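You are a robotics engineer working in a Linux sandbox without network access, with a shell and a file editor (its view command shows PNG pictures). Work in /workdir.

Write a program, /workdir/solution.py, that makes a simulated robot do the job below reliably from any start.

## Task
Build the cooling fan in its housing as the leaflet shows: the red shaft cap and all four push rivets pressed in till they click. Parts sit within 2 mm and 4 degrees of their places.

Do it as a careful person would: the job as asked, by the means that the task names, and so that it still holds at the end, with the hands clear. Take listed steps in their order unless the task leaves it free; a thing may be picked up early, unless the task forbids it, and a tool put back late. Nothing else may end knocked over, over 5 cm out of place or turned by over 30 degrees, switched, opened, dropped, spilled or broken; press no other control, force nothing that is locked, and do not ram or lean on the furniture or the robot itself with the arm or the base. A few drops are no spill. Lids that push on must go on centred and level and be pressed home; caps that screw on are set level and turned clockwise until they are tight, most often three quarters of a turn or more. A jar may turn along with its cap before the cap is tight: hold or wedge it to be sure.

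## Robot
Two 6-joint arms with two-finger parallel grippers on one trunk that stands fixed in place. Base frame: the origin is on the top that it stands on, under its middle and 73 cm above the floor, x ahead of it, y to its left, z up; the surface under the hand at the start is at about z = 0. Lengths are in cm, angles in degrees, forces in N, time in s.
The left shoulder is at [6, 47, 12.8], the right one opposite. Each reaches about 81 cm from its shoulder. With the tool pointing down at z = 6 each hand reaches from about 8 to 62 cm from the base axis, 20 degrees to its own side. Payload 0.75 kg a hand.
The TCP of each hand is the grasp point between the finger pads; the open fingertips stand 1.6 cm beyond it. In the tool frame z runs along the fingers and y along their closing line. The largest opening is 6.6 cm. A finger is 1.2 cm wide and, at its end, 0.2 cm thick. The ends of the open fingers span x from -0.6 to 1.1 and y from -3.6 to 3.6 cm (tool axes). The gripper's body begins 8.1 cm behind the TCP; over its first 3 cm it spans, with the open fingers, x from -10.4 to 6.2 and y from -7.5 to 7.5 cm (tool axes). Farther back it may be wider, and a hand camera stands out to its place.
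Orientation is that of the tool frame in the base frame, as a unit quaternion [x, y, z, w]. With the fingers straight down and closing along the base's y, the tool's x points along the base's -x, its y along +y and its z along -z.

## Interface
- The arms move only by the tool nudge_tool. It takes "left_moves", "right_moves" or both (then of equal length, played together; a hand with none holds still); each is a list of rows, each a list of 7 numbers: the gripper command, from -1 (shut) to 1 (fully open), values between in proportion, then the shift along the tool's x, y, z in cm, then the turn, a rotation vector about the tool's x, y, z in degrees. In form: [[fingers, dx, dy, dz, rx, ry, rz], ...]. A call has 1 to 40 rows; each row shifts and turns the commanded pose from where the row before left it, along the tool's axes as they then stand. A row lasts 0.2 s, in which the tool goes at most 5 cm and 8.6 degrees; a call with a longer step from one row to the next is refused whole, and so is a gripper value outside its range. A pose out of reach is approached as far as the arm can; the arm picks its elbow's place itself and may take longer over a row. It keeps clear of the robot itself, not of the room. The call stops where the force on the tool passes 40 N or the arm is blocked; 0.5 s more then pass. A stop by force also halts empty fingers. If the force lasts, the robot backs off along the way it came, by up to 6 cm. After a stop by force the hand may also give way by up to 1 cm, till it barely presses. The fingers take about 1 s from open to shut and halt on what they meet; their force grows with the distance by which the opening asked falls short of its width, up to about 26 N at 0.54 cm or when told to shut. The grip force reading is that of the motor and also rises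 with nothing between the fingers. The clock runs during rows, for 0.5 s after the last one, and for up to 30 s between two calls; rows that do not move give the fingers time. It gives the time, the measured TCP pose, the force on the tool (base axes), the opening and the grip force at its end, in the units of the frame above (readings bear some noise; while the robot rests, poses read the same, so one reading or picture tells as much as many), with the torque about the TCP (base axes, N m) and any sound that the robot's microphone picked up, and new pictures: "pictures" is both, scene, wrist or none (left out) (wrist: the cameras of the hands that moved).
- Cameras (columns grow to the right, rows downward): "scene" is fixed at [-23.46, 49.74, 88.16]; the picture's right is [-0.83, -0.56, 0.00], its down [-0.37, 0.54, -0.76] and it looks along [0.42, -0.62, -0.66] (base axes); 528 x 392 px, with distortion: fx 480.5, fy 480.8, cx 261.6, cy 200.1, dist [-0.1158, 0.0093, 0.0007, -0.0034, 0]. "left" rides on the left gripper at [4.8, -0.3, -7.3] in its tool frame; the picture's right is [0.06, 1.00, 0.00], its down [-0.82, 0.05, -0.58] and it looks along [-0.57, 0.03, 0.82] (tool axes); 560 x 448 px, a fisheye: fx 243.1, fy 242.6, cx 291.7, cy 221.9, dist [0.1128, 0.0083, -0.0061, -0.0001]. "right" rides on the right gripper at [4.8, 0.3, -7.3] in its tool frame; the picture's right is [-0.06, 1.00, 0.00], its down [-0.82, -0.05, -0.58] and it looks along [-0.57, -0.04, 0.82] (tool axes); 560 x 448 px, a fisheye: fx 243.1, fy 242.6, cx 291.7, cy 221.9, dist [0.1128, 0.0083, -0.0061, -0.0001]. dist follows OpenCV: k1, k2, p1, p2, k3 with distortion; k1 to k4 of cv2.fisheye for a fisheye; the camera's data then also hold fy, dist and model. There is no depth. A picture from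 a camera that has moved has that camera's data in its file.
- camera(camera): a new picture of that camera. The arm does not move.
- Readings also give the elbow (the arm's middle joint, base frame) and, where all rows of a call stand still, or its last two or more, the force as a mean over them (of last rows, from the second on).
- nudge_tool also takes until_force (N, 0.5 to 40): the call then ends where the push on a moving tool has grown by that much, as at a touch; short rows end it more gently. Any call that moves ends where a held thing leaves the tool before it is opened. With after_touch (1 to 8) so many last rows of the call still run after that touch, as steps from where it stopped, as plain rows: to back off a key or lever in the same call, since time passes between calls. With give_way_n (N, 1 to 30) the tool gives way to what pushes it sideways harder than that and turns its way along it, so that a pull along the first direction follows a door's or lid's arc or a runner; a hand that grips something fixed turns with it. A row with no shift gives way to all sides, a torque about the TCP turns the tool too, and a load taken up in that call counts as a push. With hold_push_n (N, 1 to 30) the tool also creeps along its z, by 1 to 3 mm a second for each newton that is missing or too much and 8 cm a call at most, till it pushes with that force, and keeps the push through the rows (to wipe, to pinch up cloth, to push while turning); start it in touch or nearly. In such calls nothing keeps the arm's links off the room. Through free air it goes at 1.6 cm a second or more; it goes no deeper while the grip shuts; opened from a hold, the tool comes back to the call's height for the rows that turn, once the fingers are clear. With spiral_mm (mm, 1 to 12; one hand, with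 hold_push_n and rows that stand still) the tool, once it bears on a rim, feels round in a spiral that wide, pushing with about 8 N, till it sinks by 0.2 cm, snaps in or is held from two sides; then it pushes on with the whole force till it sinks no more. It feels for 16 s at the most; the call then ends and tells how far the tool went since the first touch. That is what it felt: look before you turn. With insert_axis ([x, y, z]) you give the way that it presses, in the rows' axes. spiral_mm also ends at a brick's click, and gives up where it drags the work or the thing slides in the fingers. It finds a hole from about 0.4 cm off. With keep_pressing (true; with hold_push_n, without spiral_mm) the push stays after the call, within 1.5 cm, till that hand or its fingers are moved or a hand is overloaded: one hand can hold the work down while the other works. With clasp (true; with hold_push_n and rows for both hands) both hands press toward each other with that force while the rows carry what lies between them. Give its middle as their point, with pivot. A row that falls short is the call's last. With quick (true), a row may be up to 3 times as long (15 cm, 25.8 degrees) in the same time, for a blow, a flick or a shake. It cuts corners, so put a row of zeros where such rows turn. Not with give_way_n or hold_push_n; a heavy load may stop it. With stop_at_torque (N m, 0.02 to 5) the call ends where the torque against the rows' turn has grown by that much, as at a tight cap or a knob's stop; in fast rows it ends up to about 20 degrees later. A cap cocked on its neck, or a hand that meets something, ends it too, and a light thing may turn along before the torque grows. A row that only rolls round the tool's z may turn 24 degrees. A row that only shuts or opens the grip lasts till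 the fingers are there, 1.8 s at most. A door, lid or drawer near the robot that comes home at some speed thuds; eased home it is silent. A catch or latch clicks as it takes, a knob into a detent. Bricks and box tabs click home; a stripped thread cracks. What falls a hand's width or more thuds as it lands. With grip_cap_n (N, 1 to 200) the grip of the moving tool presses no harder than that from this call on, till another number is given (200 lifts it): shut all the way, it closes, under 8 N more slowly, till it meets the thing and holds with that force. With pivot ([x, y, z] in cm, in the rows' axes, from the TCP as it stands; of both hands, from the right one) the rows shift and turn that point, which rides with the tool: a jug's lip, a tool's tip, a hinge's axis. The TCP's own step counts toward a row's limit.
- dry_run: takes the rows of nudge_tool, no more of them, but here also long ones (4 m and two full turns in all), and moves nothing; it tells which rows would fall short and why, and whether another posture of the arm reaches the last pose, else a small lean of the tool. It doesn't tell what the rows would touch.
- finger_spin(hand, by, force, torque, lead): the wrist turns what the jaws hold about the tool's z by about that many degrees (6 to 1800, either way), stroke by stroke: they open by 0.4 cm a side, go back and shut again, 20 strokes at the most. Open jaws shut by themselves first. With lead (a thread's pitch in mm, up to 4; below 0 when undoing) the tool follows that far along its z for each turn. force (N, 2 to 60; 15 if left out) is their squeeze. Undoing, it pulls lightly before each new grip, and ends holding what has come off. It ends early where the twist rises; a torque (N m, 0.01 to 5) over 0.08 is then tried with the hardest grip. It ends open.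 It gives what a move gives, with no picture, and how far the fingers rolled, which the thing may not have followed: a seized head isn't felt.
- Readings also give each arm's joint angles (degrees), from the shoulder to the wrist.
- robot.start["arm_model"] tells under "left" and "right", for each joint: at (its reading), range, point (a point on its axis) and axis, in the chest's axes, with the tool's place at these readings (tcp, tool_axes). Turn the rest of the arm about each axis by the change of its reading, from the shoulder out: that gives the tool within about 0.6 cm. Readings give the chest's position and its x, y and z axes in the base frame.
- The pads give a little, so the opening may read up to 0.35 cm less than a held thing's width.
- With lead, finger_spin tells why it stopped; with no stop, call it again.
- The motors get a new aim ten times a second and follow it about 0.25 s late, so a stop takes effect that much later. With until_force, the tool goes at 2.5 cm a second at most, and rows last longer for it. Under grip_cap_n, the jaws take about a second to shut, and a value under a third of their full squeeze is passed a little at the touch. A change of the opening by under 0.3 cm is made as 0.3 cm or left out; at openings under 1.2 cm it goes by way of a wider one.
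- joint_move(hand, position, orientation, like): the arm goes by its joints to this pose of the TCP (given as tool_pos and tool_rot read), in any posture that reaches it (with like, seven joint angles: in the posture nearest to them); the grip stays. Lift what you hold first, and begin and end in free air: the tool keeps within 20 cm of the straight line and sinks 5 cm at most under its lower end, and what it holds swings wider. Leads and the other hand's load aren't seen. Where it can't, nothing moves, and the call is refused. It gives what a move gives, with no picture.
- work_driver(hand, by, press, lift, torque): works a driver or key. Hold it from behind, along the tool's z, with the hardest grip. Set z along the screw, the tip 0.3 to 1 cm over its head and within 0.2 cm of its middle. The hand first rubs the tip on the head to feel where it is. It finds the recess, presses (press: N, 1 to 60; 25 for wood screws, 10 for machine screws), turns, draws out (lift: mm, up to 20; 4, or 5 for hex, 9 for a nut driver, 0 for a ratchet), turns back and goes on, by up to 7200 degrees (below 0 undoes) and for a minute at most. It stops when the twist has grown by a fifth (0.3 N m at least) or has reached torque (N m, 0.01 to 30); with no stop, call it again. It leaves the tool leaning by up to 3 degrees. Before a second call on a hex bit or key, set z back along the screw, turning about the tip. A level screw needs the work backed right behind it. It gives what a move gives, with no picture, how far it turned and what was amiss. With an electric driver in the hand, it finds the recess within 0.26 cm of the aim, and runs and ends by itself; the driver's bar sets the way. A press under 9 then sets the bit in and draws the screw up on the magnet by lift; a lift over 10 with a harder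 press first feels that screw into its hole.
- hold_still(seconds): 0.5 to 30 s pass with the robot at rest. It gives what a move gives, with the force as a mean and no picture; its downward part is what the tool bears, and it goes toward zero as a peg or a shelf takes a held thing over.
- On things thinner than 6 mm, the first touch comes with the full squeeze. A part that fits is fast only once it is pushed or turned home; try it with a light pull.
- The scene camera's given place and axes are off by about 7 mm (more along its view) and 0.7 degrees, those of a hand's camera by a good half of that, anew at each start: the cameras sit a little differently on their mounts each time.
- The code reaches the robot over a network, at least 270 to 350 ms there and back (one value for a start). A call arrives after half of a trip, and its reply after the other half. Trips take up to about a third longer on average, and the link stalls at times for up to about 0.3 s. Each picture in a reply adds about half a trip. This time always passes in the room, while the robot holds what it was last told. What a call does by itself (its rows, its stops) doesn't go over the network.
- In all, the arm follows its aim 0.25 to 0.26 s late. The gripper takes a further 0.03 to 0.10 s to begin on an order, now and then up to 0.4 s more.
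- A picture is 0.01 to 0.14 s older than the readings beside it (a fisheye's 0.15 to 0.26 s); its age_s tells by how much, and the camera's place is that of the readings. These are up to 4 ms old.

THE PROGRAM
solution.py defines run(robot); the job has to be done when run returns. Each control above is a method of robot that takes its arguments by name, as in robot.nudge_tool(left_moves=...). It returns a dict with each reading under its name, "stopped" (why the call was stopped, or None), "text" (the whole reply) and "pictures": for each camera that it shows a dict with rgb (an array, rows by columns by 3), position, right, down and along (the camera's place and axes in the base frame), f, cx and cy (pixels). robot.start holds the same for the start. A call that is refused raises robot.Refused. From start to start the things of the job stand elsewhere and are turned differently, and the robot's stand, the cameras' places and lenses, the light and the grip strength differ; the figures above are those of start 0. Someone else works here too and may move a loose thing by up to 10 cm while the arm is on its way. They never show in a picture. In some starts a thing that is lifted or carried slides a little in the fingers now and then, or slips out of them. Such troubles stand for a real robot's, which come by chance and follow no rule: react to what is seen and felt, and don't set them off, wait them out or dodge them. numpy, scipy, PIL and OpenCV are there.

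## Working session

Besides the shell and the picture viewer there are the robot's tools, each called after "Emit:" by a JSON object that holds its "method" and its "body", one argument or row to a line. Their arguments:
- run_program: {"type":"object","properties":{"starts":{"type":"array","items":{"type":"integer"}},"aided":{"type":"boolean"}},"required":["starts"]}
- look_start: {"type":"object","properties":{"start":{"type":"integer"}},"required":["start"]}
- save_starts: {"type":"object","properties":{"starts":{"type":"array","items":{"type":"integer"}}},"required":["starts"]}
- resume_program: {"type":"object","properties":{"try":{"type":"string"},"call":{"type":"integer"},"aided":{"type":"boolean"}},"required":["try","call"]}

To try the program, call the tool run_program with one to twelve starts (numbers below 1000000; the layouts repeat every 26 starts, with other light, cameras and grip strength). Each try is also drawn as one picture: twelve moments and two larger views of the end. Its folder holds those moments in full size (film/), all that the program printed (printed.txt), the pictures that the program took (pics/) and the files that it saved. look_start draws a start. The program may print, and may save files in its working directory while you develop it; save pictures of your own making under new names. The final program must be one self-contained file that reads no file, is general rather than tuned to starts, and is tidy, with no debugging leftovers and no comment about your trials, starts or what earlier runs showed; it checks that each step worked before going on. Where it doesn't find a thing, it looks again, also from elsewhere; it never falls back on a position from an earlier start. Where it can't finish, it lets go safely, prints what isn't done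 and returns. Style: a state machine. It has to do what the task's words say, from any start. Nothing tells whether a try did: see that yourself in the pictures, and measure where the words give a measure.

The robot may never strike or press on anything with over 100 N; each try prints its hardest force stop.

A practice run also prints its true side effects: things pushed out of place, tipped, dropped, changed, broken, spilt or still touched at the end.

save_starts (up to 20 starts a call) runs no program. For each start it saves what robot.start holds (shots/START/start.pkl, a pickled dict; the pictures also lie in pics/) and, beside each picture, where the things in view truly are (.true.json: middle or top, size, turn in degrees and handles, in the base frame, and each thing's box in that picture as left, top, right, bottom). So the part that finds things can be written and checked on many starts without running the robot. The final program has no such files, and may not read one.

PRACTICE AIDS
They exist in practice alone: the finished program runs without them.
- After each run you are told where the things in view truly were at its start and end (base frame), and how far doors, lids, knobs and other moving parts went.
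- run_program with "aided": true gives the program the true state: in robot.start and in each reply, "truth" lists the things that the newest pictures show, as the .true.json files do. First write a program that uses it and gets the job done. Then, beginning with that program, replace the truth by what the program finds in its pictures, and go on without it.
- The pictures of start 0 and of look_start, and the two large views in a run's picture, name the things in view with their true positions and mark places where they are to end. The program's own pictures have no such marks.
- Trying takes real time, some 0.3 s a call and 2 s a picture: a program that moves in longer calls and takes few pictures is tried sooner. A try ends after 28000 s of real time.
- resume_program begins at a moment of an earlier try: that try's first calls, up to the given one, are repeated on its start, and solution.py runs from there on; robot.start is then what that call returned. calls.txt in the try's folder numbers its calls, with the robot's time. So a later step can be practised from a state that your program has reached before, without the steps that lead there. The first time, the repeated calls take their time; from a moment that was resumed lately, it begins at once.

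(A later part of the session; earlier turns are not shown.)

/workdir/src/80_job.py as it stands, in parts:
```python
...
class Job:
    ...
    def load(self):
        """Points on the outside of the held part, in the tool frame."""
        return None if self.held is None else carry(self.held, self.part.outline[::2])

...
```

```bash
cd /workdir && cat src/75_parts.py; cat dev/ev.py dev/summ.py dev/trace.py dev/recorder.py
```

```text
# ---------------------------------------------------------------------------
# The loose parts: how each is recognised, held and fitted
# ---------------------------------------------------------------------------

ANY_WIDTH = (0.25, 2.4)
LEANS = range(-30, 51, 10)


@dataclass(frozen=True, eq=False)
class Grip:
    tool: np.ndarray                    # the tool's pose
    opening: float
    widths: tuple                       # between which the fingers read when they hold the part
    cost: float = 0.0
    fits: bool = True                   # whether the part can be put into the fan in this grip
    lie: Optional[np.ndarray] = None    # the pose in which it lays the part down, if that is not its rest

    def at(self, frame):
        return replace(self, tool=frame @ self.tool)


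@dataclass(frozen=True, eq=False)
class Part:
    name: str
    edges: Callable                     # its edge model
    body: tuple                         # (x, y, radius, low, high) of the cylinders that stand for it
    middle: float                       # the height on its axis by which it is tracked
    tilts: tuple                        # in which it can lie on the table; the first is its rest
    spins: Sequence                     # turns about its axis that look different
    spot: tuple                         # the plan's feature that sets it off, its radius and that of its surround
    mark: Mark
    grips: Sequence                     # for the part at rest over the origin
    held_edges: Callable                # what is seen of it in the hand
    play: tuple                         # how far it may lie from where it is expected in the hand
    seated_edges: Callable              # what is seen of it in the fan
    seat: float                         # the height of its underside in the finished fan
    seat_turns: Sequence                # the turns in which it fits there
    lifts: tuple                        # heights over the seat at which it is lined up
    steps: tuple                        # heights over the seat by which it is let down
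    slack: float                        # the height over the seat under which it has gone in
    release: float                      # the opening that lets go of it in the fan
    seating: tuple                      # how far aside, how high and how tilted it may look when it is in its seat
    small: bool = False                 # the small parts tumble when they fall, and click when they are home

    @cached_property
    def cylinders(self):
        return [np.vstack([ring(radius, z, 24, 0, centre=(x, y))[:, POINT] for z in ends])
                for x, y, radius, *ends in self.body]

    @cached_property
    def outline(self):
        return np.vstack(self.cylinders)

    @cached_property
    def rest(self):
        return self.lying(self.tilts[0])

    def lying(self, tilt):
        """Its pose on the plane z = 0, with its middle over the origin and its top tilted toward -x."""
        tilted = turn(Y * -tilt) @ shift(z=-self.middle)
        return shift(z=-carry(tilted, self.outline)[:, 2].min()) @ tilted

    def poses(self, tilt):
        """The ways in which it can lie like that, turned about the vertical and about its own axis."""
        directions = range(0, 360, 15 if self.small else 45) if 0 < tilt < 180 else (0,)
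        lie = self.lying(tilt)
        return [turn(Z * direction) @ lie @ turn(Z * spin) for direction, spin in product(directions, self.spins)]


def round_grips(height, opening, width):
    """Grips across an upright round part; the steeply leaning ones only serve to fetch it from beside the robot."""
    return [Grip(tool_at([0, 0, height + max(abs(lean) - 24, 0) / 150], yaw, lean), opening,
                 (width - 0.35, width + 0.35), (lean / 20) ** 2, fits=abs(lean) <= 24)
            for yaw, lean in product(range(0, 360, 15), (0, 8, 16, 24, 32, 40, 48, -8, -16, -24, -32))]


def tip_depth(height, opening, lean, roll=0):
    """How far the fingertips can go beyond a point at this height without touching the ground."""
    low = TIP_HALF_WIDTH * np.sin(np.radians(abs(lean))) + opening / 2 * np.sin(np.radians(abs(roll)))
    return (height - 0.12 - low) / np.cos(np.radians(lean))


def rivet_grips():
    """Grips that fetch a rivet out of a narrow place: across its head or its flange, or from end to end."""
    kinds = [(0, 0, 2.2, (-15, 0, 15), 0.0), (0, 0, 2.5, (-30, 30), 0.6), (0, 0, 2.5, (-45, 45), 1.0),
             (0.5, 0, 2.2, (-15, 0, 15), 0.4), *((0.59, y, 2.9, (90,), 1.2 + abs(y)) for y in (0, 0.2, -0.2))]
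    grips = []
    for x, y, opening, yaws, cost in kinds:
        for yaw, back, lean, roll in product(yaws, (0, 180), LEANS, (0, 7, 14, -7, -14)):
            depth = tip_depth(FLANGE_RADIUS, opening, lean, roll)
            if depth > (0.28 if yaw == 90 else 0.2):
                tool = tool_at([x, y, FLANGE_RADIUS], yaw + back, lean, roll) @ shift(z=depth)
                grips.append(Grip(tool, opening, ANY_WIDTH, cost + (lean / 25) ** 2 + (roll / 12) ** 2, fits=False))
    return grips


def righting_grips(part, tilt):
    """Grips on a small part that has tumbled; by leaning the other way the hand lays it nearer to its rest."""
    lying = part.lying(tilt)
    middle = carry(lying, Z * part.middle)
    lays = np.array([tool_at([0, 0, 0], 0, lean) for lean in LEANS])
    left_over = max(abs(tilt - part.tilts[0]) - 90, 0)      # a quarter turn is the most that one grip can do
    grips = []
    for yaw, lean, roll, aside in product(range(0, 360, 15), LEANS, (0, 10, -10), (0, 0.3, -0.3)):
        tool = tool_at(middle, yaw, lean, roll) @ shift(aside)
        across = carry(inverse(tool) @ lying, part.outline)[:, 1]
        opening = 0.3 * round((np.ptp(across) + 1) / 0.3)
        depth = min(tip_depth(carry(tool, TIP)[2], opening, lean, roll), 0.35)
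        if depth < -0.05:
            continue
        tool = tool @ shift(0, (across.min() + across.max()) / 2, depth)
        held = inverse(tool) @ lying
        short = np.abs(np.degrees(np.arccos(np.clip((lays @ held)[:, 2, 2], -1, 1))) - part.tilts[0]) - left_over
        costs = 2.5 * (1 - np.exp(-(short / 35) ** 2)) + (np.array(LEANS) / 70) ** 2
        lay = lays[costs.argmin()]
        laid = lay @ held
        lowest = min(carry(laid, part.outline)[:, 2].min(), -0.12 - TIP_HALF_WIDTH * abs(lay[2, 0]))
        askew = min(held[1, 2] ** 2, 1 - held[1, 2] ** 2)
        cost = costs.min() + 9 * askew + (lean / 70) ** 2 + (roll / 12) ** 2 + 2 * abs(aside)
        grips.append(Grip(tool, opening, ANY_WIDTH, cost, False, placed(0, 0, -lowest, -heading(-laid[:3, 2])) @ laid))
    return grips


LEANING_GRIP = Grip(tool_at([0.07, 0, 0.58], 0, 54), 2.2, (1.0, 1.45))     # from behind a rivet's head
HOLES = [(HOLE_OFFSET * x, HOLE_OFFSET * y) for x, y in product((1, -1), repeat=2)]

ROTOR = Part(
    name="rotor", edges=rotor_edges, body=((0, 0, ROTOR_RADIUS, 0, BLADE_TOP), (0, 0, HUB_RADIUS, 0, HUB_TOP)),
    middle=HUB_TOP, tilts=(0,), spins=range(-25, 26, 5), spot=("darkness", 4.5, 6.5),
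    mark=Mark(HUB_RADIUS, 0, GREY, 0.15, 6),
    grips=round_grips(1.8, 5.6, 4.08), held_edges=rotor_edges, play=(0.3, 0.1, 0.3, 2, 4, 4),
    seated_edges=hub_edges, seat=ROTOR_SEAT, seat_turns=range(0, 360, 15),
    lifts=(4.1, 3.6), steps=(3.1, 2.7, 2.2, 1.0, 0.4, 0.0, -0.25), slack=0.45, release=5.2,
    seating=(0.4, 0.3, 3))
CAP = Part(
    name="shaft cap", edges=cap_edges, body=((0, 0, CAP_RADIUS, 0, CAP_TOP),),
    middle=CAP_TOP / 2, tilts=(0, 90, 180), spins=(0,), spot=("redness", 0.7, 1.5),
    mark=Mark(CAP_RADIUS, -1, RED, 0.42, 1.8, 0.15),
    grips=round_grips(0.35, 2.6, 1.5), held_edges=cap_edges, play=(0.2, 0.1, 0.1, 0.5, 1.5, 0.1),
    seated_edges=cap_edges, seat=CAP_SEAT, seat_turns=range(0, 360, 15),
    lifts=(1.5, 1.05), steps=(0.7, 0.35, 0.1), slack=0.45, release=2.6,
    seating=(0.4, 0.75, 20), small=True)
GUARD = Part(
    name="finger guard", edges=guard_edges,
    body=((0, 0, GUARD_RADIUS, 0, GUARD_TOP), (0, 0, KNOB_RADIUS, 0, KNOB_TOP),
          *((x, y, 1.0, 0, EAR_TOP) for x, y in HOLES)),
    middle=KNOB_TOP, tilts=(0,), spins=range(-44, 45, 4), spot=("blueness", 5.0, 7.5),
    mark=Mark(KNOB_RADIUS, -1, BLUE, 0.15, 6),
    grips=round_grips(1.95, 5.0, 3.16), held_edges=guard_edges, play=(0.3, 0.1, 0.3, 2, 4, 4),
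    seated_edges=guard_edges, seat=GUARD_SEAT, seat_turns=range(0, 360, 90),
    lifts=(1.8, 1.3), steps=(0.9, 0.6, 0.3, 0.0, -0.3), slack=0.19, release=4.4,
    seating=(0.2, 0.12, 1.2))
RIVET = Part(
    name="push rivet", edges=rivet_edges,
    body=((0, 0, FLANGE_RADIUS, 0, HEAD_TOP), (0, 0, SHANK_RADIUS, -SHANK_LENGTH, 0)),
    middle=HEAD_TOP / 2, tilts=(90, 180), spins=(0,), spot=("gleam", 0.5, 1.3),
    mark=Mark(HEAD_RADIUS, -1, CREAM, 0.33, 2.1, 0.45),
    grips=rivet_grips(), held_edges=head_edges, play=(0.3, 0.2, 0.01, 0.01, 0.01, 0.01),
    seated_edges=head_edges, seat=RIVET_SEAT, seat_turns=range(0, 360, 4),
    lifts=(1.9, 1.5), steps=(1.1, 0.8, 0.5, 0.2, -0.1), slack=0.85, release=1.9,
    seating=(0.4, 1.15, 20), small=True)
STEPS = [ROTOR, CAP, GUARD] + [RIVET] * len(HOLES)


class Thing:
    """A loose part: flat on the table or, after a fall, in any pose."""

    def __init__(self, part, where, share=1.0):
        self.part = part
        self.share = share
        self.put(where)

    def put(self, where, settle=False):
        """Note its pose; with settle, the pose on the table that it will fall into from there."""
        part, middle = self.part, carry(where, Z * self.part.middle)
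        tilt = angle_between(where[:3, 2], Z)
        stable = min(part.tilts, key=lambda other: abs(other - tilt))
        height = middle[2] - carry(part.lying(stable), Z * part.middle)[2]
        self.flat = settle or (height < 0.4 and abs(tilt - stable) < (15 if part.small else 3))
        self.tilt = stable if self.flat else tilt
        lie = part.lying(self.tilt)
        ground = np.clip(height, -0.12, 0.12) if self.flat else middle[2] - carry(lie, Z * part.middle)[2]
        self.place = placed(*middle[:2], ground, heading(-where[:3, 2] if 0 < self.tilt < 180 else where[:3, 0]))
        self.pose = self.place @ lie if self.flat or part.small else where

    def solids(self):
        found = []
        for cylinder in self.part.cylinders:
            points = carry(inverse(self.place) @ self.pose, cylinder)
            low, high = points.min(0), points.max(0)
            half = (high - low)[:2] / 2
            rounding = half.min() * max(abs(self.pose[2, 2]), 0.3)
            found.append(Solid(self.place @ shift(*low[:2] + half), *half, high[2], rounding))
        return found

    def grips(self):
        if self.part.small and abs(self.tilt - self.part.tilts[0]) > 15:
            return [grip.at(self.place) for grip in righting_grips(self.part, self.tilt)]
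        frame = self.pose @ inverse(self.part.rest)
        return [grip.at(frame) for grip in self.part.grips]

    def sight(self, view):
        """Its fit in a view from near by."""
        if not self.flat:
            return search([view], self.part.edges, [self.pose], 16, (1, 1, 0.1, 3, 3, 3))
        rough = locate(self.part, [view], self.place, 16)
        fine = locate(self.part, [view], Thing(self.part, rough.pose).place, 5)
        return best_fit([rough, fine])


def locate(part, views, place, window):
    """The best fit of a part that lies flat on the table near a place."""
    reaches = (4, 3, 2, 2) if window > 5 else (3, 2, 2)
    return best_fit(search(views, part.edges, [place @ lie for lie in part.poses(tilt)], window,
                           (1, 1, 0.12, 0.7, 0.7, 12), reaches) for tilt in part.tilts)


def hunt(part, views, centre, screens, supports):
    """Fits of the parts of one kind that lie near a centre in any pose, the best first."""
    poses = [pose(lie[:3, :3]) @ shift(z=-part.middle)
             for tilt in (range(0, 181, 20) if part.small else (0, 12, 24, 38)) for lie in part.poses(tilt)]
    fits = []
    for point in sweep(views, part.mark, centre, screens, supports)[:8]:
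        clear = [view for view in best_views(views, point, len(views)) if in_sight(view, point, screens)][:6]
        if len(clear) < 2:
            continue
        middle = point
        for window in (10, 4):
            fit = search(clear, part.edges, [shift(*middle) @ guess for guess in poses], window,
                         (0.5, 0.5, 0.5, 15, 15, 15), (6, 4, 3, 2, 2))
            middle = carry(fit.pose, Z * part.middle)
        propped = any(solid.distance(carry(fit.pose, part.outline)).min() < 0.4 for solid in supports)
        if middle[2] < part.middle + 1 or not propped:
            flat = best_fit(locate(part, clear, placed(*near[:2]), 8) for near in (point, middle))
            fit = fit if propped and fit.share > flat.share + 0.12 else flat
        if all(solid.distance(carry(fit.pose, Z * part.middle)) > 0.25 for solid in screens):
            fits.append(fit)
    return sorted(fits, key=lambda fit: -fit.share)
"""events round troubles: ev.py run [from] [to]"""
import sys,re
lo,hi=int(sys.argv[2]) if len(sys.argv)>2 else 0,int(sys.argv[3]) if len(sys.argv)>3 else 10**6
n=0; pat=sys.argv[4] if len(sys.argv)>4 else 'TROUBLE|hunt|    fit|    true|  grip|APPROACH.*xx|search.*tilt|  down'
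for l in open(f'/workdir/runs/{sys.argv[1]}/out.txt'):
    m=re.match(r'(\d+) [A-Z]',l)
    if m: n=int(m.group(1))
    if lo<=n<=hi and re.search(pat,l): print(re.sub(r'\s+',' ',l.replace('[ ','['))[:150])
"""short summary of runs:  summ.py 016"""
import sys,glob,re,collections,numpy as np
for d in sorted(glob.glob(f'/workdir/runs/{sys.argv[1]}_start*'),key=lambda d:int(d.split('start')[-1])):
    L=open(d+'/out.txt').read().split('\n'); st=collections.Counter(l.split()[1] for l in L if re.match(r'\d+ [A-Z]',l)); cur=''; m=collections.defaultdict(list); snaps=[]
    for l in L:
        if re.match(r'\d+ [A-Z]',l): cur=l.split()[1]
        w=l.split()
        if l.startswith('  search') and cur in('APPROACH','CHECK'): m[cur[0].lower()+'_'+w[2][:3]].append(float(w[4]))
        if l.startswith('  fit_fan') and cur=='ALIGN': m['fan'].append(float(w[3])); m['fanN'].append(int(w[2]))
        if l.startswith('  held'): m['held'].append(max(map(float,re.findall(r" ([\d.]+)'",l))))
        if l.startswith('  bear') and 'snap' in l: snaps.append(w[1])
    extra={k:st[k] for k,n in dict(SURVEY=1,CALIBRATE=1,SEEK=0,ALIGN=7,PUSH_HOME=0,RECOVER=0,LEARN_FINGERS=1).items() if st[k]!=n}
    print(d.split('/')[-1],L[-2][:20],open(d+'/printed.txt').read().strip().split('\n')[-1][:50],extra,'snap',','.join(snaps),' '.join('%s %.2f'%(k,min(v)) for k,v in sorted(m.items())))
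    print('     heard',' '.join(l.split(None,2)[2].replace('PRESS snap','s').replace(' ',':') for l in L if l.startswith('  HEARD')))
    for l in L:
        if 'injected' not in l and 'TROUBLE' in l or 'dry_run' in l or 'Error' in l or 'REFUSED' in l: print('    ',l[:230])


def _trace():
    G = globals(); ctx = {}
    def where(): return len(ctx['r'].log) - 1
    def f2(f): return '%d %.2f' % (f.matched, f.share)
    def wrap(owner, name, after, before=None):
        f = owner[name] if isinstance(owner, dict) else getattr(owner, name)
        def g(*a, **k):
            pre = before(*a, **k) if before else None
            out = f(*a, **k); after(out, pre, *a, **k); return out
        if isinstance(owner, dict): owner[name] = g
        else: setattr(owner, name, g)
    seen = []
    def truth():
        for t in ctx['r'].truth or []:
            key = (t['name'], *t['centre'], t['yaw'], t['tilt'])
            if t['name'] == 'fan housing': ctx['fan'] = placed(*t['centre'][:2], 0, t['yaw'])
            if not any(o[0] == key[0] and np.linalg.norm(np.subtract(o[1:4], key[1:4])) < .25 and abs(wrapped(o[4] - key[4])) < 3 and abs(o[5] - key[5]) < 2 for o in seen):
                seen.append(key)
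                if t['name'].split()[-1] in ('housing', 'rotor', 'guard', 'cap', 'rivet') or where() > 80: say('   T', *key, t['foot_top_z'])
    def to_cal():
        j = ctx['j']; d = wrapped(heading(j.fan[:3, 0]) - heading(ctx['fan'][:3, 0]), 90)
        return shift(*j.fan[:3, 3]) @ turn(Z * d) @ shift(*-ctx['fan'][:3, 3])
    for st in State:
        if st is State.DONE: continue
        def mk(st, f):
            def g(s):
                ctx['j'] = s; ctx['st'] = st; say(where(), st.name, s.part.name if s.part else '', 't=%.0f' % s.hand.reply['t'])
                if 'inject' in G: inject(s, st)
                try: return f(s)
                except Trouble as e: say('  !! TROUBLE', where(), str(e)[:70], '| width', s.hand.width, '|', [l[:40] for l in sound(s.hand)]); raise
                except ValueError: say('  !! TROUBLE Error', traceback.format_exc()); raise
                finally: truth()
            return g
        setattr(Job, st.name.lower(), mk(st, getattr(Job, st.name.lower())))
    def hunted(fits, t0, part, views, centre, solids, supports):
        j = ctx['j']; say('  hunt', where(), 'lead', centre - j.fan[:2, 3], 'cpu %.0f' % (time.process_time() - t0))
        for f in fits[:4]:
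            if f.share > .4: say('    fit', f2(f), carry(f.pose, Z * part.middle) - j.fan[:3, 3], 'tilt %.0f' % angle_between(f.pose[:3, 2], Z), 'fitted' * j.is_fitted_rivet(f.pose))
        true = {}
        for _, _, o in ctx['r'].log[-22:]:
            for t in o.get('truth') or []:
                if t['name'].endswith(part.name) and 'fan' in ctx: true[tuple(t['centre'])] = (carry(to_cal(), t['centre']) - j.fan[:3, 3], t['tilt'])
        say('    true', *['%s %d' % t for t in true.values() if np.linalg.norm(t[0][:2] + j.fan[:2, 3] - centre) < 16 or part is not RIVET])
        n = len([f for f in os.listdir('.') if f.startswith('hunt')])
        pickle.dump(dict(part=part.name, calls=where(), centre=centre, fan=j.fan, true=list(true.values()), solids=[vars(s) for s in solids], supports=[vars(s) for s in supports], cal=(j.calibration.given_mount, j.calibration.mount, j.calibration.offsets), n=len(views)), open('hunt%02d.pkl' % n, 'wb'))
    wrap(G, 'hunt', hunted, lambda *a: time.process_time())
    def sound(h): return [l for l in h.reply['text'].split('\n') if not l.startswith(('left', 'right', 'chest', 't:'))]
    wrap(Job, 'travel', lambda i, p, s, tools, costs, *a: ctx['st'].name in ('SURVEY', 'CALIBRATE', 'REVISIT', 'SEEK') or say('  go', where(), s.hand.joints.round(), 'cost %.2f/%.2f' % (costs[i], np.min(costs)), 'miss', difference(s.hand.tool, tools[i])[:3]))
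    wrap(Hand, 'can_follow', lambda ok, p, h, path: ok or say('  dry_run:', ctx['r'].log[-1][2]['text'][:200]))
    wrap(Calibration, 'learn_fingers', lambda ok, p, c, v: say('  fingers', ok, difference(c.mount, c.given_mount)))
    wrap(Calibration, '_solve', lambda o, p, c, h: (o[1] > 4 or len(c.sightings) == 9) and say('  solve', len(c.sightings), '%.1f' % o[1], c.offsets, o[0][:2, 3]))
    wrap(Job, 'find_fan', lambda o, p, s, v: say('  fan', o, o and (s.fan[:2, 3], round(heading(s.fan[:3, 0])))))
    wrap(Job, 'find_loose', lambda o, p, s, part, *a: say('  found', part.name, ['%.1f %.1f %d/%d %.2f' % (*t.place[:2, 3], heading(t.place[:3, 0]), t.tilt, t.share) for t in o]))
    wrap(Job, 'map', lambda o, p, s: say('  boards', ['%.1f %.1f' % (*b.where[:2, 3],) for b in s.boards], 'boxes', ['%.1f %.1f %.1f %.1f' % (*inverse(b.to_local)[:2, 3], *b.core) for b in s.boxes]))
    def srch(f, p, views, model, guesses, *a):
        if ctx['st'].name in ('CHECK',) or (ctx['st'].name == 'CALIBRATE' and f.share < .8):
            say('  search', where(), model.__name__, f2(f), 'at', f.pose[:3, 3], 'd', difference(f.pose, guesses[len(guesses) // 2]))
    wrap(G, 'search', srch)
    wrap(Thing, 'sight', lambda f, p, t, v: say('  search', where(), t.part.edges.__name__, f2(f), 'at', f.pose[:3, 3], 'tilt %.0f' % angle_between(f.pose[:3, 2], Z), 'd', difference(f.pose, t.pose)[:3], 'flat' * int(t.flat)))
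    def fp(f, *a, **k): ctx.setdefault('fits', []).append(f)
    wrap(G, 'fit_pose', fp)
    wrap(Job, 'fit_fan', lambda f, p, s, v, m: say('  fit_fan', where(), f2(f), difference(f.pose, s.fan)))
    wrap(Job, 'fit_held', lambda o, p, s, v: say('  held', where(), [f2(max(ctx['fits'][-2 if s.part.small else -4:], key=lambda f: f.matched))], difference(s.held, p), 'w', s.hand.width), lambda s, v: s.held.copy())
    wrap(Hand, 'settle', lambda o, n, h, target, point=TIP, **k: say('  settled', where() - n, carry(h.tool, point) - carry(target, point), difference(h.tool, target)[3:]), lambda *a, **k: where())
    def gl(o, p, h, target, pace=1.0, free=True):
        j = ctx['j']
        if ctx['st'].name == 'GRASP' and j.held is None and abs(h.support) > 4: say('  down', where(), carry(h.tool, TIP) - carry(target, TIP), h.reply['right_ft_force'])
        if not free and j.held is not None: say('  lower', where(), '%.2f' % (carry(target, j.nose) - carry(j.goal, j.nose))[2], carry(h.tool, j.nose) - carry(j.goal, j.nose), h.reply['right_ft_force'], *sound(h))
    wrap(Hand, 'glide', gl)
    def br(o, p, h, start, force, point):
        j = ctx['j']; say('  bear', force, carry(h.tool, point) - (carry(j.goal, point) if j.held is not None else 0), h.reply['right_ft_force'], *sound(h))
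    wrap(Hand, 'bear', br)
    wrap(Job, 'freeing_slide', lambda o, p, s, g, c: say('  slide', o, 'cost %.1f' % c))
    wrap(Hand, 'grip', lambda o, p, h, op: (op == 0 and say('  grip', where(), h.width, h.reply['right_grasp_force'])) or (ctx['st'].name == 'RELEASE' and say('  opened', where(), carry(h.tool, TIP) - carry(p, TIP), difference(h.tool, p)[3:], h.reply['right_ft_force'], *sound(h))), lambda h, op: h.tool)
    wrap(Hand, '_note', lambda o, p, h, r: r.get('heard') and say('  HEARD', where(), ctx['st'].name, r['heard']))
    def body(r):
        ctx['r'] = r; t = time.process_time(); Job(r).run(); say('END', where(), 'cpu %.0f' % (time.process_time() - t))
    return recorded(body)
run = _trace()


# ---- development only ----
import pickle, time, traceback, sys, os
np.set_printoptions(precision=2, suppress=True, linewidth=200)
_OUT = []
def say(*a):
    with open('out.txt', 'a') as f:
        print(*a, file=f)
class Recorder:
    def __init__(s, robot):
        s._r = robot; s.Refused = robot.Refused; s.start = robot.start; s.log = [('start', None, s._slim(robot.start))]; s.truth = {}
        s._note(robot.start)
    def _note(s, o):
        if o.get('truth'): s.truth = o['truth']
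    def _slim(s, o):
        o = dict(o); o['pictures'] = {k: {a: b for a, b in p.items() if a != 'rgb'} for k, p in o.get('pictures', {}).items()}
        return o
    def __getattr__(s, name):
        f = getattr(s._r, name)
        def call(**k):
            try: o = f(**k)
            except s.Refused as e:
                s.log.append((name, k, {'refused': str(e)})); say('REFUSED', name, e); raise
            s.log.append((name, k, s._slim(o))); s._note(o)
            return o
        return call
    def save(s):
        pickle.dump(s.log, open('log.pkl', 'wb'))
def recorded(body):
    def run(robot):
        r = Recorder(robot)
        try: body(r)
        except Exception:
            say(traceback.format_exc()); print('EXCEPTION', traceback.format_exc()[-300:])
        finally: r.save()
    return run
```

```bash
cd /workdir && python - <<'E'
import pickle
L=pickle.load(open('runs/023_start73/log.pkl','rb'))
for i in range(318,332):
    n,k,o=L[i]
    print(i,n,{a:(len(b) if isinstance(b,list) else b) for a,b in k.items()},o.get('right_tool_pos'),o.get('right_ft_force'),o.get('right_grip_width'),o.get('stopped'))
    print('    ',[l for l in o['text'].split('\n') if not l.startswith(('left','right','chest','t:'))])
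import glob,collections
c=collections.Counter()
for f in sorted(glob.glob('runs/0[12]*/log.pkl')):
    L=pickle.load(open(f,'rb'))
    for i,(n,k,o) in enumerate(L):
        if n!='dry_run' and 'text' in o and ('short by' in o['text'] or o.get('stopped')):
            print(f[5:-8],i,n,str(o.get('stopped'))[:60],'|',[l[:230] for l in o['text'].split('\n') if 'short' in l])
E
```

```text
318 nudge_tool {'right_moves': 2, 'pictures': 'none'} [30.62, 4.45, 6.23] [0.8, -1.1, 3.9] 1.18 None
     []
319 nudge_tool {'right_moves': 2, 'pictures': 'none'} [30.59, 4.48, 5.83] [1.2, 0.5, 3.8] 1.18 None
     []
320 nudge_tool {'right_moves': 5, 'pictures': 'none'} [30.61, 4.46, 5.81] [2.9, 5.1, 8.0] 1.18 None
     []
321 nudge_tool {'right_moves': 5, 'pictures': 'none'} [30.61, 4.41, 5.82] [2.3, 3.5, 11.9] 1.18 None
     []
322 nudge_tool {'right_moves': 5, 'pictures': 'none'} [30.5, 4.34, 5.78] [3.7, 0.6, 13.0] 1.18 None
     ['heard: snap']
323 nudge_tool {'right_moves': 2, 'pictures': 'none'} [30.41, 4.45, 5.79] [0.5, 2.3, -0.3] 1.89 None
     []
324 nudge_tool {'right_moves': 2, 'pictures': 'none'} [30.41, 4.44, 5.79] [1.1, 0.8, 0.1] 1.89 None
     []
325 nudge_tool {'right_moves': 2, 'pictures': 'none'} [30.42, 4.43, 5.78] [0.8, 1.7, 0.7] 1.89 None
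     []
326 nudge_tool {'right_moves': 7, 'pictures': 'none'} [29.31, 3.79, 6.98] [0.7, -0.6, -3.5] 1.89 None
     []
327 nudge_tool {'right_moves': 1, 'pictures': 'wrist'} [29.31, 3.81, 7.03] [0.3, -1.0, -3.4] 1.89 None
     []
328 nudge_tool {'right_moves': 2, 'pictures': 'none'} [29.28, 3.84, 7.09] [1.2, 2.4, -3.3] 2.17 None
     []
329 dry_run {'right_moves': 37} None None None None
     ['every row is in reach']
330 nudge_tool {'right_moves': 40, 'pictures': 'none'} [11.73, 0.05, 7.69] [-2.4, -7.2, 0.2] 2.17 None
     []
331 nudge_tool {'right_moves': 6, 'pictures': 'none'} [10.88, 0.08, 2.44] [-0.2, 1.5, 1.2] 2.17 None
     []
014_start19 17 nudge_tool stopped in row 11 (right hand): the arm was blocked; the com | []
018_start42 161 nudge_tool stopped in row 7 (right hand): the held thing left the tool; | []
018_start45 81 nudge_tool stopped in row 9 (right hand): the held thing left the tool; | []
018_start6 83 nudge_tool stopped in row 6 (right hand): the held thing left the tool; | []
018_start6 143 nudge_tool stopped in row 11 (right hand): the held thing left the tool | []
019_start13 206 nudge_tool stopped in row 26 (right hand): the held thing left the tool | []
019_start13 1027 nudge_tool stopped in row 18 (right hand): the held thing left the tool | []
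019_start9 485 nudge_tool stopped in row 7 (right hand): the held thing left the tool; | []
019_start9 834 nudge_tool None | ["right hand out of reach, approached as far as the arm can: row 34 (row 34: the arm would meet the robot's body; short by 0.4 cm and 1.0 degrees)"]
021_start35 207 nudge_tool stopped in row 5 (right hand): the held thing left the tool; | []
021_start43 152 nudge_tool stopped in row 12 (right hand): the held thing left the tool | []
021_start47 148 nudge_tool stopped in row 18 (right hand): the held thing left the tool | []
021_start47 187 nudge_tool stopped in row 4 (right hand): the held thing left the tool; | []
022_start60 294 nudge_tool stopped in row 3 (right hand): the held thing left the tool; | []
022_start68 187 nudge_tool stopped in row 6 (right hand): the held thing left the tool; | []
022_start72 332 nudge_tool stopped in row 1 (right hand): the held thing left the tool; | []
023_start6 254 nudge_tool stopped in row 20 (right hand): the held thing left the tool | []
023_start6 451 nudge_tool stopped in row 5 (right hand): the force on the tool passed  | []
023_start73 323 nudge_tool None | ["right hand out of reach, approached as far as the arm can: row 1 (row 1: the arm can't take that pose from this posture; short by 0.0 cm and 4.0 degrees)"]
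023_start73 350 nudge_tool stopped in row 2 (right hand): the force on the tool passed  | []
```

```bash
cd /workdir && python - <<'E'
import pickle
L=pickle.load(open('runs/023_start73/log.pkl','rb'))
for i in (322,323,324,326):
    n,k,o=L[i]
    print(i,k)
    print(o['text'])
print(L[350][2]['text'])
L=pickle.load(open('runs/023_start6/log.pkl','rb'))
print(L[254][2]['text']); print(L[451][2]['text'])
E
awk '/^305 /,/^352 /' runs/023_start73/out.txt | cut -c1-170 | head -60
```

```text
322 {'right_moves': [[-1.0, -0.18365206207998597, 0.03177739063726115, 0.08824477299702949, -0.08102844231361844, -0.34072141238098347, 0.1704732341075044], [-1.0, -0.18318507469428624, 0.03225757966552045, 0.08848270432894623, -0.08165632472887085, -0.34058215326970026, 0.17065371275355165], [-1.0, -0.1827149164424391, 0.03273462092092316, 0.08871890881084354, -0.08228079651135965, -0.3404400663397214, 0.17083728527421835], [-1.0, -0.18224161112031112, 0.03320850104071482, 0.08895337428968375, -0.08290183247100436, -0.34029516988291664, 0.1710239414521968], [-1.0, 0.0, 0.0, 0.0, 0.0, 0.0, 0.0]], 'pictures': 'none'}
t: 568.9
left_tool_pos: [34.97, 40.0, 25.46]
left_tool_rot: [0.0, 1.0, 0.003, -0.01]
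left_ft_force: [-0.5, -0.2, 0.2]
left_ft_torque: [-0.01, -0.01, 0.03]
left_grip_width: 6.6
left_grasp_force: 0.0
left_joint angles: [13.6, -10.7, 0.0, 96.8, 0.0, 95.1, 13.5]
left_elbow: [6.29, 46.91, 43.41]
right_tool_pos: [30.5, 4.34, 5.78]
right_tool_rot: [0.926, 0.215, 0.299, -0.086]
right_ft_force: [3.7, 0.6, 13.0]
right_ft_torque: [0.18, -0.16, 0.15]
right_grip_width: 1.18
right_grasp_force: 32.6
right_joint angles: [72.7, 31.8, 0.0, 84.5, -37.4, 42.2, -110.0]
right_elbow: [12.21, -27.1, 35.22]
right joints allow a turn about the tool's z of: [280.0, -60.0]
chest position: [-0.01, 0.01, 12.82]
chest axes: [[1.0, 0.0, 0.0001], [0.0, 1.0, 0.0], [-0.0001, 0.0, 1.0]]
heard: snap
323 {'right_moves': [[-0.4242424242424242, 0.0, 0.0, 0.0, 0.0, 0.0, 0.0], [-0.4242424242424242, 0.0, 0.0, 0.0, 0.0, 0.0, 0.0]], 'pictures': 'none'}
t: 570.5
left_tool_pos: [34.97, 40.0, 25.46]
left_tool_rot: [0.0, 1.0, 0.003, -0.01]
left_ft_force: [-0.4, -0.1, 0.1]
left_mean force: [0.04, -0.22, 0.09]
left_ft_torque: [-0.02, 0.02, -0.01]
left_grip_width: 6.6
left_grasp_force: 0.2
left_joint angles: [13.6, -10.7, 0.0, 96.8, 0.0, 95.1, 13.5]
left_elbow: [6.29, 46.91, 43.41]
right_tool_pos: [30.41, 4.45, 5.79]
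right_tool_rot: [0.925, 0.217, 0.3, -0.087]
right_ft_force: [0.5, 2.3, -0.3]
right_mean force: [0.27, 0.89, 0.04]
right_ft_torque: [-0.09, 0.02, 0.01]
right_grip_width: 1.89
right_grasp_force: 0.0
right_joint angles: [72.8, 31.8, 0.0, 84.5, -37.5, 42.0, -110.0]
right_elbow: [12.21, -27.1, 35.22]
right hand out of reach, approached as far as the arm can: row 1 (row 1: the arm can't take that pose from this posture; short by 0.0 cm and 4.0 degrees)
right joints allow a turn about the tool's z of: [280.0, -60.0]
chest position: [-0.01, 0.01, 12.82]
chest axes: [[1.0, 0.0, 0.0], [0.0, 1.0, 0.0], [0.0, 0.0, 1.0]]
324 {'right_moves': [[-0.4242424242424242, 0.0, 0.0, 0.0, 0.0, 0.0, 0.0], [-0.4242424242424242, 0.0, 0.0, 0.0, 0.0, 0.0, 0.0]], 'pictures': 'none'}
t: 571.7
left_tool_pos: [34.97, 40.0, 25.46]
left_tool_rot: [0.0, 1.0, 0.003, -0.01]
left_ft_force: [-0.3, 1.2, 0.7]
left_mean force: [-0.33, -0.09, 0.08]
left_ft_torque: [0.01, 0.0, 0.03]
left_grip_width: 6.6
left_grasp_force: 0.1
left_joint angles: [13.6, -10.7, 0.0, 96.8, 0.0, 95.1, 13.5]
left_elbow: [6.29, 46.91, 43.41]
right_tool_pos: [30.41, 4.44, 5.79]
right_tool_rot: [0.925, 0.217, 0.3, -0.087]
right_ft_force: [1.1, 0.8, 0.1]
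right_mean force: [0.55, 1.81, 0.1]
right_ft_torque: [-0.07, -0.05, 0.03]
right_grip_width: 1.89
right_grasp_force: 0.0
right_joint angles: [72.8, 31.8, 0.0, 84.5, -37.5, 42.0, -110.0]
right_elbow: [12.21, -27.1, 35.22]
right joints allow a turn about the tool's z of: [280.0, -60.0]
chest position: [-0.01, 0.01, 12.82]
chest axes: [[1.0, 0.0, 0.0], [0.0, 1.0, 0.0], [0.0, 0.0, 1.0]]
326 {'right_moves': [[-0.4242424242424242, 2.1833474235031183, -0.7704972415078171, -2.206244685370738, 1.7770300757928892, 2.0835957965624456, 0.6817755910590794], [-0.4242424242424242, 0.3011114953916305, -0.008277412773272985, -0.4054373543943761, -0.011672823221519926, 0.008569048694682526, 0.0075405722275294065], [-0.4242424242424242, 0.30637851896122115, -0.009672746881488337, -0.402319713289474, -0.018571770378740804, 0.016487781777303215, 0.011069469867807926], [-0.4242424242424242, 0.30101941780692343, -0.007897673566947816, -0.40533866922950956, -0.011964049767762084, 0.008308890443689116, 0.008115025372457466], [-0.4242424242424242, 0.3062135673159254, -0.009374216783708533, -0.4021395118113116, -0.01879858838015711, 0.016010951761292583, 0.011657472069573495], [-0.4242424242424242, 0.3009035392158488, -0.007527285943012885, -0.4052316378645333, -0.012229484065147225, 0.008027102231331882, 0.008705543742488319], [-0.4242424242424242, 0.0, 0.0, 0.0, 0.0, 0.0, 0.0]], 'pictures': 'none'}
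t: 575.1
left_tool_pos: [34.97, 40.0, 25.46]
left_tool_rot: [0.0, 1.0, 0.003, -0.01]
left_ft_force: [-0.4, -0.9, -0.6]
left_ft_torque: [0.0, -0.02, 0.03]
left_grip_width: 6.6
left_grasp_force: 0.0
left_joint angles: [13.6, -10.7, 0.0, 96.8, 0.0, 95.1, 13.5]
left_elbow: [6.29, 46.91, 43.41]
right_tool_pos: [29.31, 3.79, 6.98]
right_tool_rot: [0.923, 0.214, 0.306, -0.095]
right_ft_force: [0.7, -0.6, -3.5]
right_ft_torque: [0.07, 0.01, 0.0]
right_grip_width: 1.89
right_grasp_force: 0.0
right_joint angles: [74.0, 28.7, 0.0, 87.8, -39.2, 41.6, -107.2]
right_elbow: [11.4, -28.1, 36.3]
right joints allow a turn about the tool's z of: [280.0, -60.0]
chest position: [-0.01, 0.01, 12.82]
chest axes: [[1.0, 0.0, 0.0], [0.0, 1.0, 0.0], [0.0, 0.0, 1.0]]
t: 617.7
left_tool_pos: [34.97, 40.01, 25.46]
left_tool_rot: [0.0, 1.0, 0.003, -0.01]
left_ft_force: [0.6, -0.4, 0.3]
left_ft_torque: [-0.01, 0.0, 0.01]
left_grip_width: 6.6
left_grasp_force: 0.0
left_joint angles: [13.6, -10.7, 0.0, 96.8, 0.0, 95.1, 13.5]
left_elbow: [6.29, 46.91, 43.41]
right_tool_pos: [34.07, -28.14, 1.52]
right_tool_rot: [0.468, 0.862, 0.159, -0.112]
right_ft_force: [-1.5, -0.4, 2.1]
right_ft_torque: [0.06, -0.02, 0.0]
right_grip_width: 1.08
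right_grasp_force: 33.0
right_joint angles: [21.3, 8.4, 0.0, 127.7, 32.9, 42.9, 54.0]
right_elbow: [15.6, -43.31, 41.6]
right joints allow a turn about the tool's z of: [120.0, -230.0]
chest position: [-0.01, 0.01, 12.82]
chest axes: [[1.0, 0.0001, 0.0], [-0.0001, 1.0, 0.0], [0.0, 0.0, 1.0]]
stops so far: 1, the hardest at 56 N
stopped in row 2 (right hand): the force on the tool passed its limit at 56 N (the readings are from after the stop); the commanded pose is now the measured one
t: 458.0
left_tool_pos: [34.99, 39.98, 25.46]
left_tool_rot: [0.001, 1.0, 0.004, -0.01]
left_ft_force: [0.3, 0.0, 0.8]
left_ft_torque: [0.0, -0.01, 0.0]
left_grip_width: 6.6
left_grasp_force: 0.1
left_joint angles: [13.6, -10.6, 0.0, 96.7, -0.1, 95.2, 13.4]
left_elbow: [6.31, 46.88, 43.39]
right_tool_pos: [34.81, -16.58, 11.98]
right_tool_rot: [0.73, 0.676, 0.089, 0.054]
right_ft_force: [1.5, 1.3, 0.8]
right_ft_torque: [-0.06, 0.02, 0.02]
right_grip_width: 0.0
right_grasp_force: 22.0
right_joint angles: [50.1, 8.5, 0.0, 101.2, -8.4, 61.1, 147.9]
right_elbow: [12.59, -39.09, 41.62]
right joints allow a turn about the tool's z of: [20.0, -320.0]
chest position: [-0.01, 0.01, 12.78]
chest axes: [[1.0, 0.0, 0.0], [0.0, 1.0, 0.0], [0.0, 0.0, 1.0]]
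heard: thud
stopped in row 20 (right hand): the held thing left the tool; the commanded pose is now the measured one
t: 819.6
left_tool_pos: [34.99, 39.97, 25.46]
left_tool_rot: [0.001, 1.0, 0.004, -0.01]
left_ft_force: [0.6, 0.2, 0.2]
left_ft_torque: [0.0, -0.03, 0.0]
left_grip_width: 6.6
left_grasp_force: 0.1
left_joint angles: [13.6, -10.6, 0.0, 96.7, -0.1, 95.2, 13.4]
left_elbow: [6.31, 46.88, 43.39]
right_tool_pos: [41.97, -11.47, 6.25]
right_tool_rot: [0.441, 0.854, 0.13, -0.244]
right_ft_force: [-0.5, 0.5, 1.0]
right_ft_torque: [-0.05, -0.04, -0.07]
right_grip_width: 1.17
right_grasp_force: 28.3
right_joint angles: [32.5, 34.6, 0.0, 76.9, 33.8, 73.2, 75.7]
right_elbow: [24.5, -35.2, 34.1]
right joints allow a turn about the tool's z of: [100.0, -250.0]
chest position: [-0.01, 0.01, 12.78]
chest axes: [[1.0, -0.0001, 0.0], [0.0001, 1.0, 0.0], [0.0, 0.0, 1.0]]
stops so far: 1, the hardest at 43 N
stopped in row 5 (right hand): the force on the tool passed its limit at 43 N (the readings are from after the stop); the commanded pose is now the measured one
```

```bash
cd /workdir && cat dev/popper.py; python dev/ev.py 023_start73 300 352 . | head -70; grep -h opened runs/023_start{36,69,73,6}/out.txt
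```

```text
def _popper():
    """test only: pull the cap and every second rivet loose again after its click"""
    press = Job.press; done = set()
    def g(s):
        start = s.hand.aim; out = press(s); n = len(s.fitted)
        if n in (1, 3, 6) and n not in done:
            done.add(n)
            for force in (0, -4, -8):
                if s.clicked: s.hand.bear(start, force, s.nose)
        return out
    Job.press = g
_popper()
300 ALIGN push rivet t=540 
 held 301 ['19 0.79'] [0.17 -0.02 0.12 -0. -0. -0. ] w 1.18 
 fit_fan 301 117 0.77 [-0.01 -0.01 -0.08 -0.19 -0.05 -0.05] 
 settled 6 [-0.16 0.04 0.02] [0.05 0.33 0.25] 
 held 308 ['22 0.92'] [0. 0. 0. -0. -0. -0.] w 1.18 
 fit_fan 308 119 0.77 [-0. 0. -0.1 -0.09 -0.09 0.03] 
 settled 6 [0.02 0.03 0.08] [0.15 0.25 -0.75] 
 T push rivet 31.9 4.5 5.5 -147.0 1 [4.5, 6.6] 
314 INSERT push rivet t=558 
 lower 315 1.10 [0.08 -0. 1.03] [0.0, 1.5, 1.7] 
 lower 316 0.80 [0.07 0. 0.84] [0.6, -0.3, 2.1] 
 lower 317 0.50 [0.1 0.03 0.69] [0.7, 0.0, 3.2] 
 lower 318 0.20 [0.16 0.07 0.54] [0.8, -1.1, 3.9] 
 lower 319 -0.10 [0.14 0.09 0.14] [1.2, 0.5, 3.8] 
 T push rivet 32.0 4.5 4.1 -146.0 1 [3.0, 5.1] 
319 PRESS push rivet t=564 
 bear 3 [0.15 0.09 0.12] [2.9, 5.1, 8.0] 
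 bear 6 [0.11 0.06 0.12] [2.3, 3.5, 11.9] 
 HEARD 322 PRESS snap 
 bear 9 [-0.04 -0.01 0.07] [3.7, 0.6, 13.0] heard: snap 
322 RELEASE push rivet t=569 
 !! TROUBLE 323 a move fell short | width 1.89 | [] 
323 RECOVER push rivet t=570 
324 RELEASE push rivet t=572 
 opened 325 [0.01 -0.01 -0.01] [0. -0. -0.] [0.8, 1.7, 0.7] 
 T push rivet 31.9 4.2 4.0 -147.0 0 [2.9, 5.0] 
326 CHECK push rivet t=575 
 fit_fan 327 138 0.72 [0.03 -0.2 -0.11 -0.17 -0.06 1.47] 
 search 327 head_edges 20 0.83 at [31.18 4.6 4.23] d [-0.08 0.01 0.31 0.04 0.13 -0. ] 
327 CHOOSE push rivet t=576 
327 APPROACH push rivet t=576 
 go 331 [75. 41. 72. 23. 84. 48.] cost 1.92/1.92 miss [-1.57 -0.36 -1.97] 
 search 332 rivet_edges 48 0.81 at [11.54 0.44 0.93] tilt 90 d [0.05 -0.06 0.27] flat 
332 APPROACH push rivet t=590 
 go 334 [75. 32. 85. 21. 68. 49.] cost 1.49/1.49 miss [-1.02 -0.4 -2.33] 
334 GRASP push rivet t=592 
 down 335 [-0.91 -0.06 -1.59] [-0.3, -6.9, 6.1] 
 down 336 [-0.9 -0.07 -1.59] [-1.9, -5.3, 6.3] 
 down 337 [-0.9 -0.08 -1.59] [-4.0, -2.6, 5.5] 
 down 338 [-0.9 -0.07 -1.6 ] [-3.4, -4.0, 6.9] 
 down 339 [-0.89 -0.07 -1.6 ] [-2.7, -2.4, 5.4] 
 down 340 [-0.89 -0.08 -1.6 ] [-3.6, -3.5, 5.4] 
 settled 6 [-0.89 -0.08 -1.6 ] [1.59 -0.47 -1.32] 
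 down 341 [-0.91 -0.06 -1. ] [-3.0, -6.5, 12.4] 
 down 342 [-0.92 -0.03 -0.49] [-3.7, -12.5, 20.2] 
 down 343 [-0.92 -0.02 -0.19] [-4.5, -14.4, 23.3] 
 down 344 [-0.91 -0.03 -0.19] [-3.0, -12.8, 22.5] 
 down 345 [-0.92 -0.02 -0.19] [-4.8, -15.1, 23.3] 
 settled 3 [-0.92 -0.02 -0.19] [1.84 -0.09 -1. ] 
 grip 346 1.12 33.1 
 T push rivet 12.5 -0.5 1.8 -76.0 91 [1.1, 2.5] 
347 SET_DOWN push rivet t=611 
 go 349 [22. 8. 127. 31. 43. 56.] cost 0.68/0.68 miss [-0.78 -0.73 -1.96] 
 !! TROUBLE 350 stopped in row 2 (right hand): the force on the tool passed its limit | width 1.08 | ['stops so far: 1, the hardest at 56 N', 'stopped
 T push rivet 35.0 -28.8 0.7 -125.0 88 [0.0, 1.5] 
350 RECOVER push rivet t=618 
 grip 351 1.08 32.8 
 T push rivet 35.4 -29.0 3.1 -131.0 89 [2.4, 3.9] 
  opened 128 [ 0.05  0.07 -0.22] [-0.    0.    0.16] [-3.7, -5.7, -0.2]
  opened 163 [-0.04 -0.03  0.02] [-0.09  0.07 -0.  ] [1.2, 1.7, -1.6]
  opened 198 [-0.11 -0.14 -0.31] [-0.14  0.21  0.01] [5.5, 7.4, 0.6]
  opened 263 [0.17 0.21 0.21] [ 0.57 -0.85  0.49] [2.0, 3.2, -1.4]
  opened 317 [ 0.1  -0.11 -0.15] [-0.57 -0.52 -0.06] [0.1, 3.8, 15.7]
  opened 376 [-0.21 -0.01 -0.19] [ 0.37  0.45 -0.68] [2.5, 2.2, 15.1]
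  opened 416 [0.21 0.04 0.18] [-0.11 -0.67  0.29] [0.8, 0.7, -1.4]
  opened 98 [-0.03 -0.06 -0.01] [-0.18  0.18 -0.  ] [-2.6, -4.1, -0.3]
  opened 138 [ 0.07 -0.03  0.03] [-0.06 -0.16  0.09] [0.0, 0.8, 1.5]
  opened 203 [0.01 0.03 0.  ] [-0.01 -0.11  0.  ] [2.2, 5.3, 0.1]
  opened 260 [ 0.08 -0.03 -0.  ] [-0.07 -0.15 -0.01] [2.5, 1.0, 1.4]
  opened 293 [0.1  0.07 0.1 ] [-0.06 -0.27  0.33] [-1.5, -0.1, -2.0]
  opened 423 [ 0.14 -0.13 -0.01] [-0.29 -0.24  0.03] [-1.5, 4.1, 19.5]
  opened 483 [ 0.06 -0.14 -0.14] [-0.37 -0.19  0.06] [0.7, 0.7, 13.5]
  opened 544 [-0.03  0.12  0.12] [ 0.28  0.3  -0.18] [0.2, -0.7, -1.4]
  opened 125 [-0.    0.    0.01] [0. 0. 0.] [0.0, 0.3, 0.2]
  opened 167 [0.05 0.16 0.02] [ 0.32 -0.17  0.08] [1.2, 2.2, -1.2]
  opened 206 [ 0.   -0.01  0.  ] [ 0. -0. -0.] [0.1, 1.7, 1.1]
  opened 264 [0.14 0.08 0.16] [-0.06 -0.42  0.45] [0.0, 2.5, -1.3]
  opened 325 [ 0.01 -0.01 -0.01] [ 0. -0. -0.] [0.8, 1.7, 0.7]
  opened 391 [ 0.26 -0.73 -0.64] [-1.45 -0.54  0.31] [0.5, 0.4, 10.8] stops so far: 1, the hardest at 56 N
  opened 445 [0.12 0.07 0.13] [-0.08 -0.46  0.58] [0.6, -0.2, -2.3] stops so far: 1, the hardest at 56 N
  opened 133 [ 0.09  0.12 -0.12] [ 0.29 -0.15  0.01] [-1.2, -0.8, 2.2]
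  opened 184 [0.15 0.14 0.24] [ 0.35 -0.22 -0.06] [-1.9, -2.8, -1.0]
  opened 217 [ 0.02  0.02 -0.3 ] [ 0.    0.   -0.09] [0.6, 1.4, 4.7]
  opened 340 [-0.3   0.03 -0.  ] [-0.39  0.31  0.01] [7.0, 5.5, 34.9]
  opened 393 [ 0.03 -0.25 -0.14] [-0.28  0.32 -0.43] [2.0, 0.5, 14.6]
  opened 494 [ 0.17 -0.09 -0.05] [-0.18 -0.32  0.01] [2.7, 5.2, 11.9] stops so far: 1, the hardest at 43 N
```

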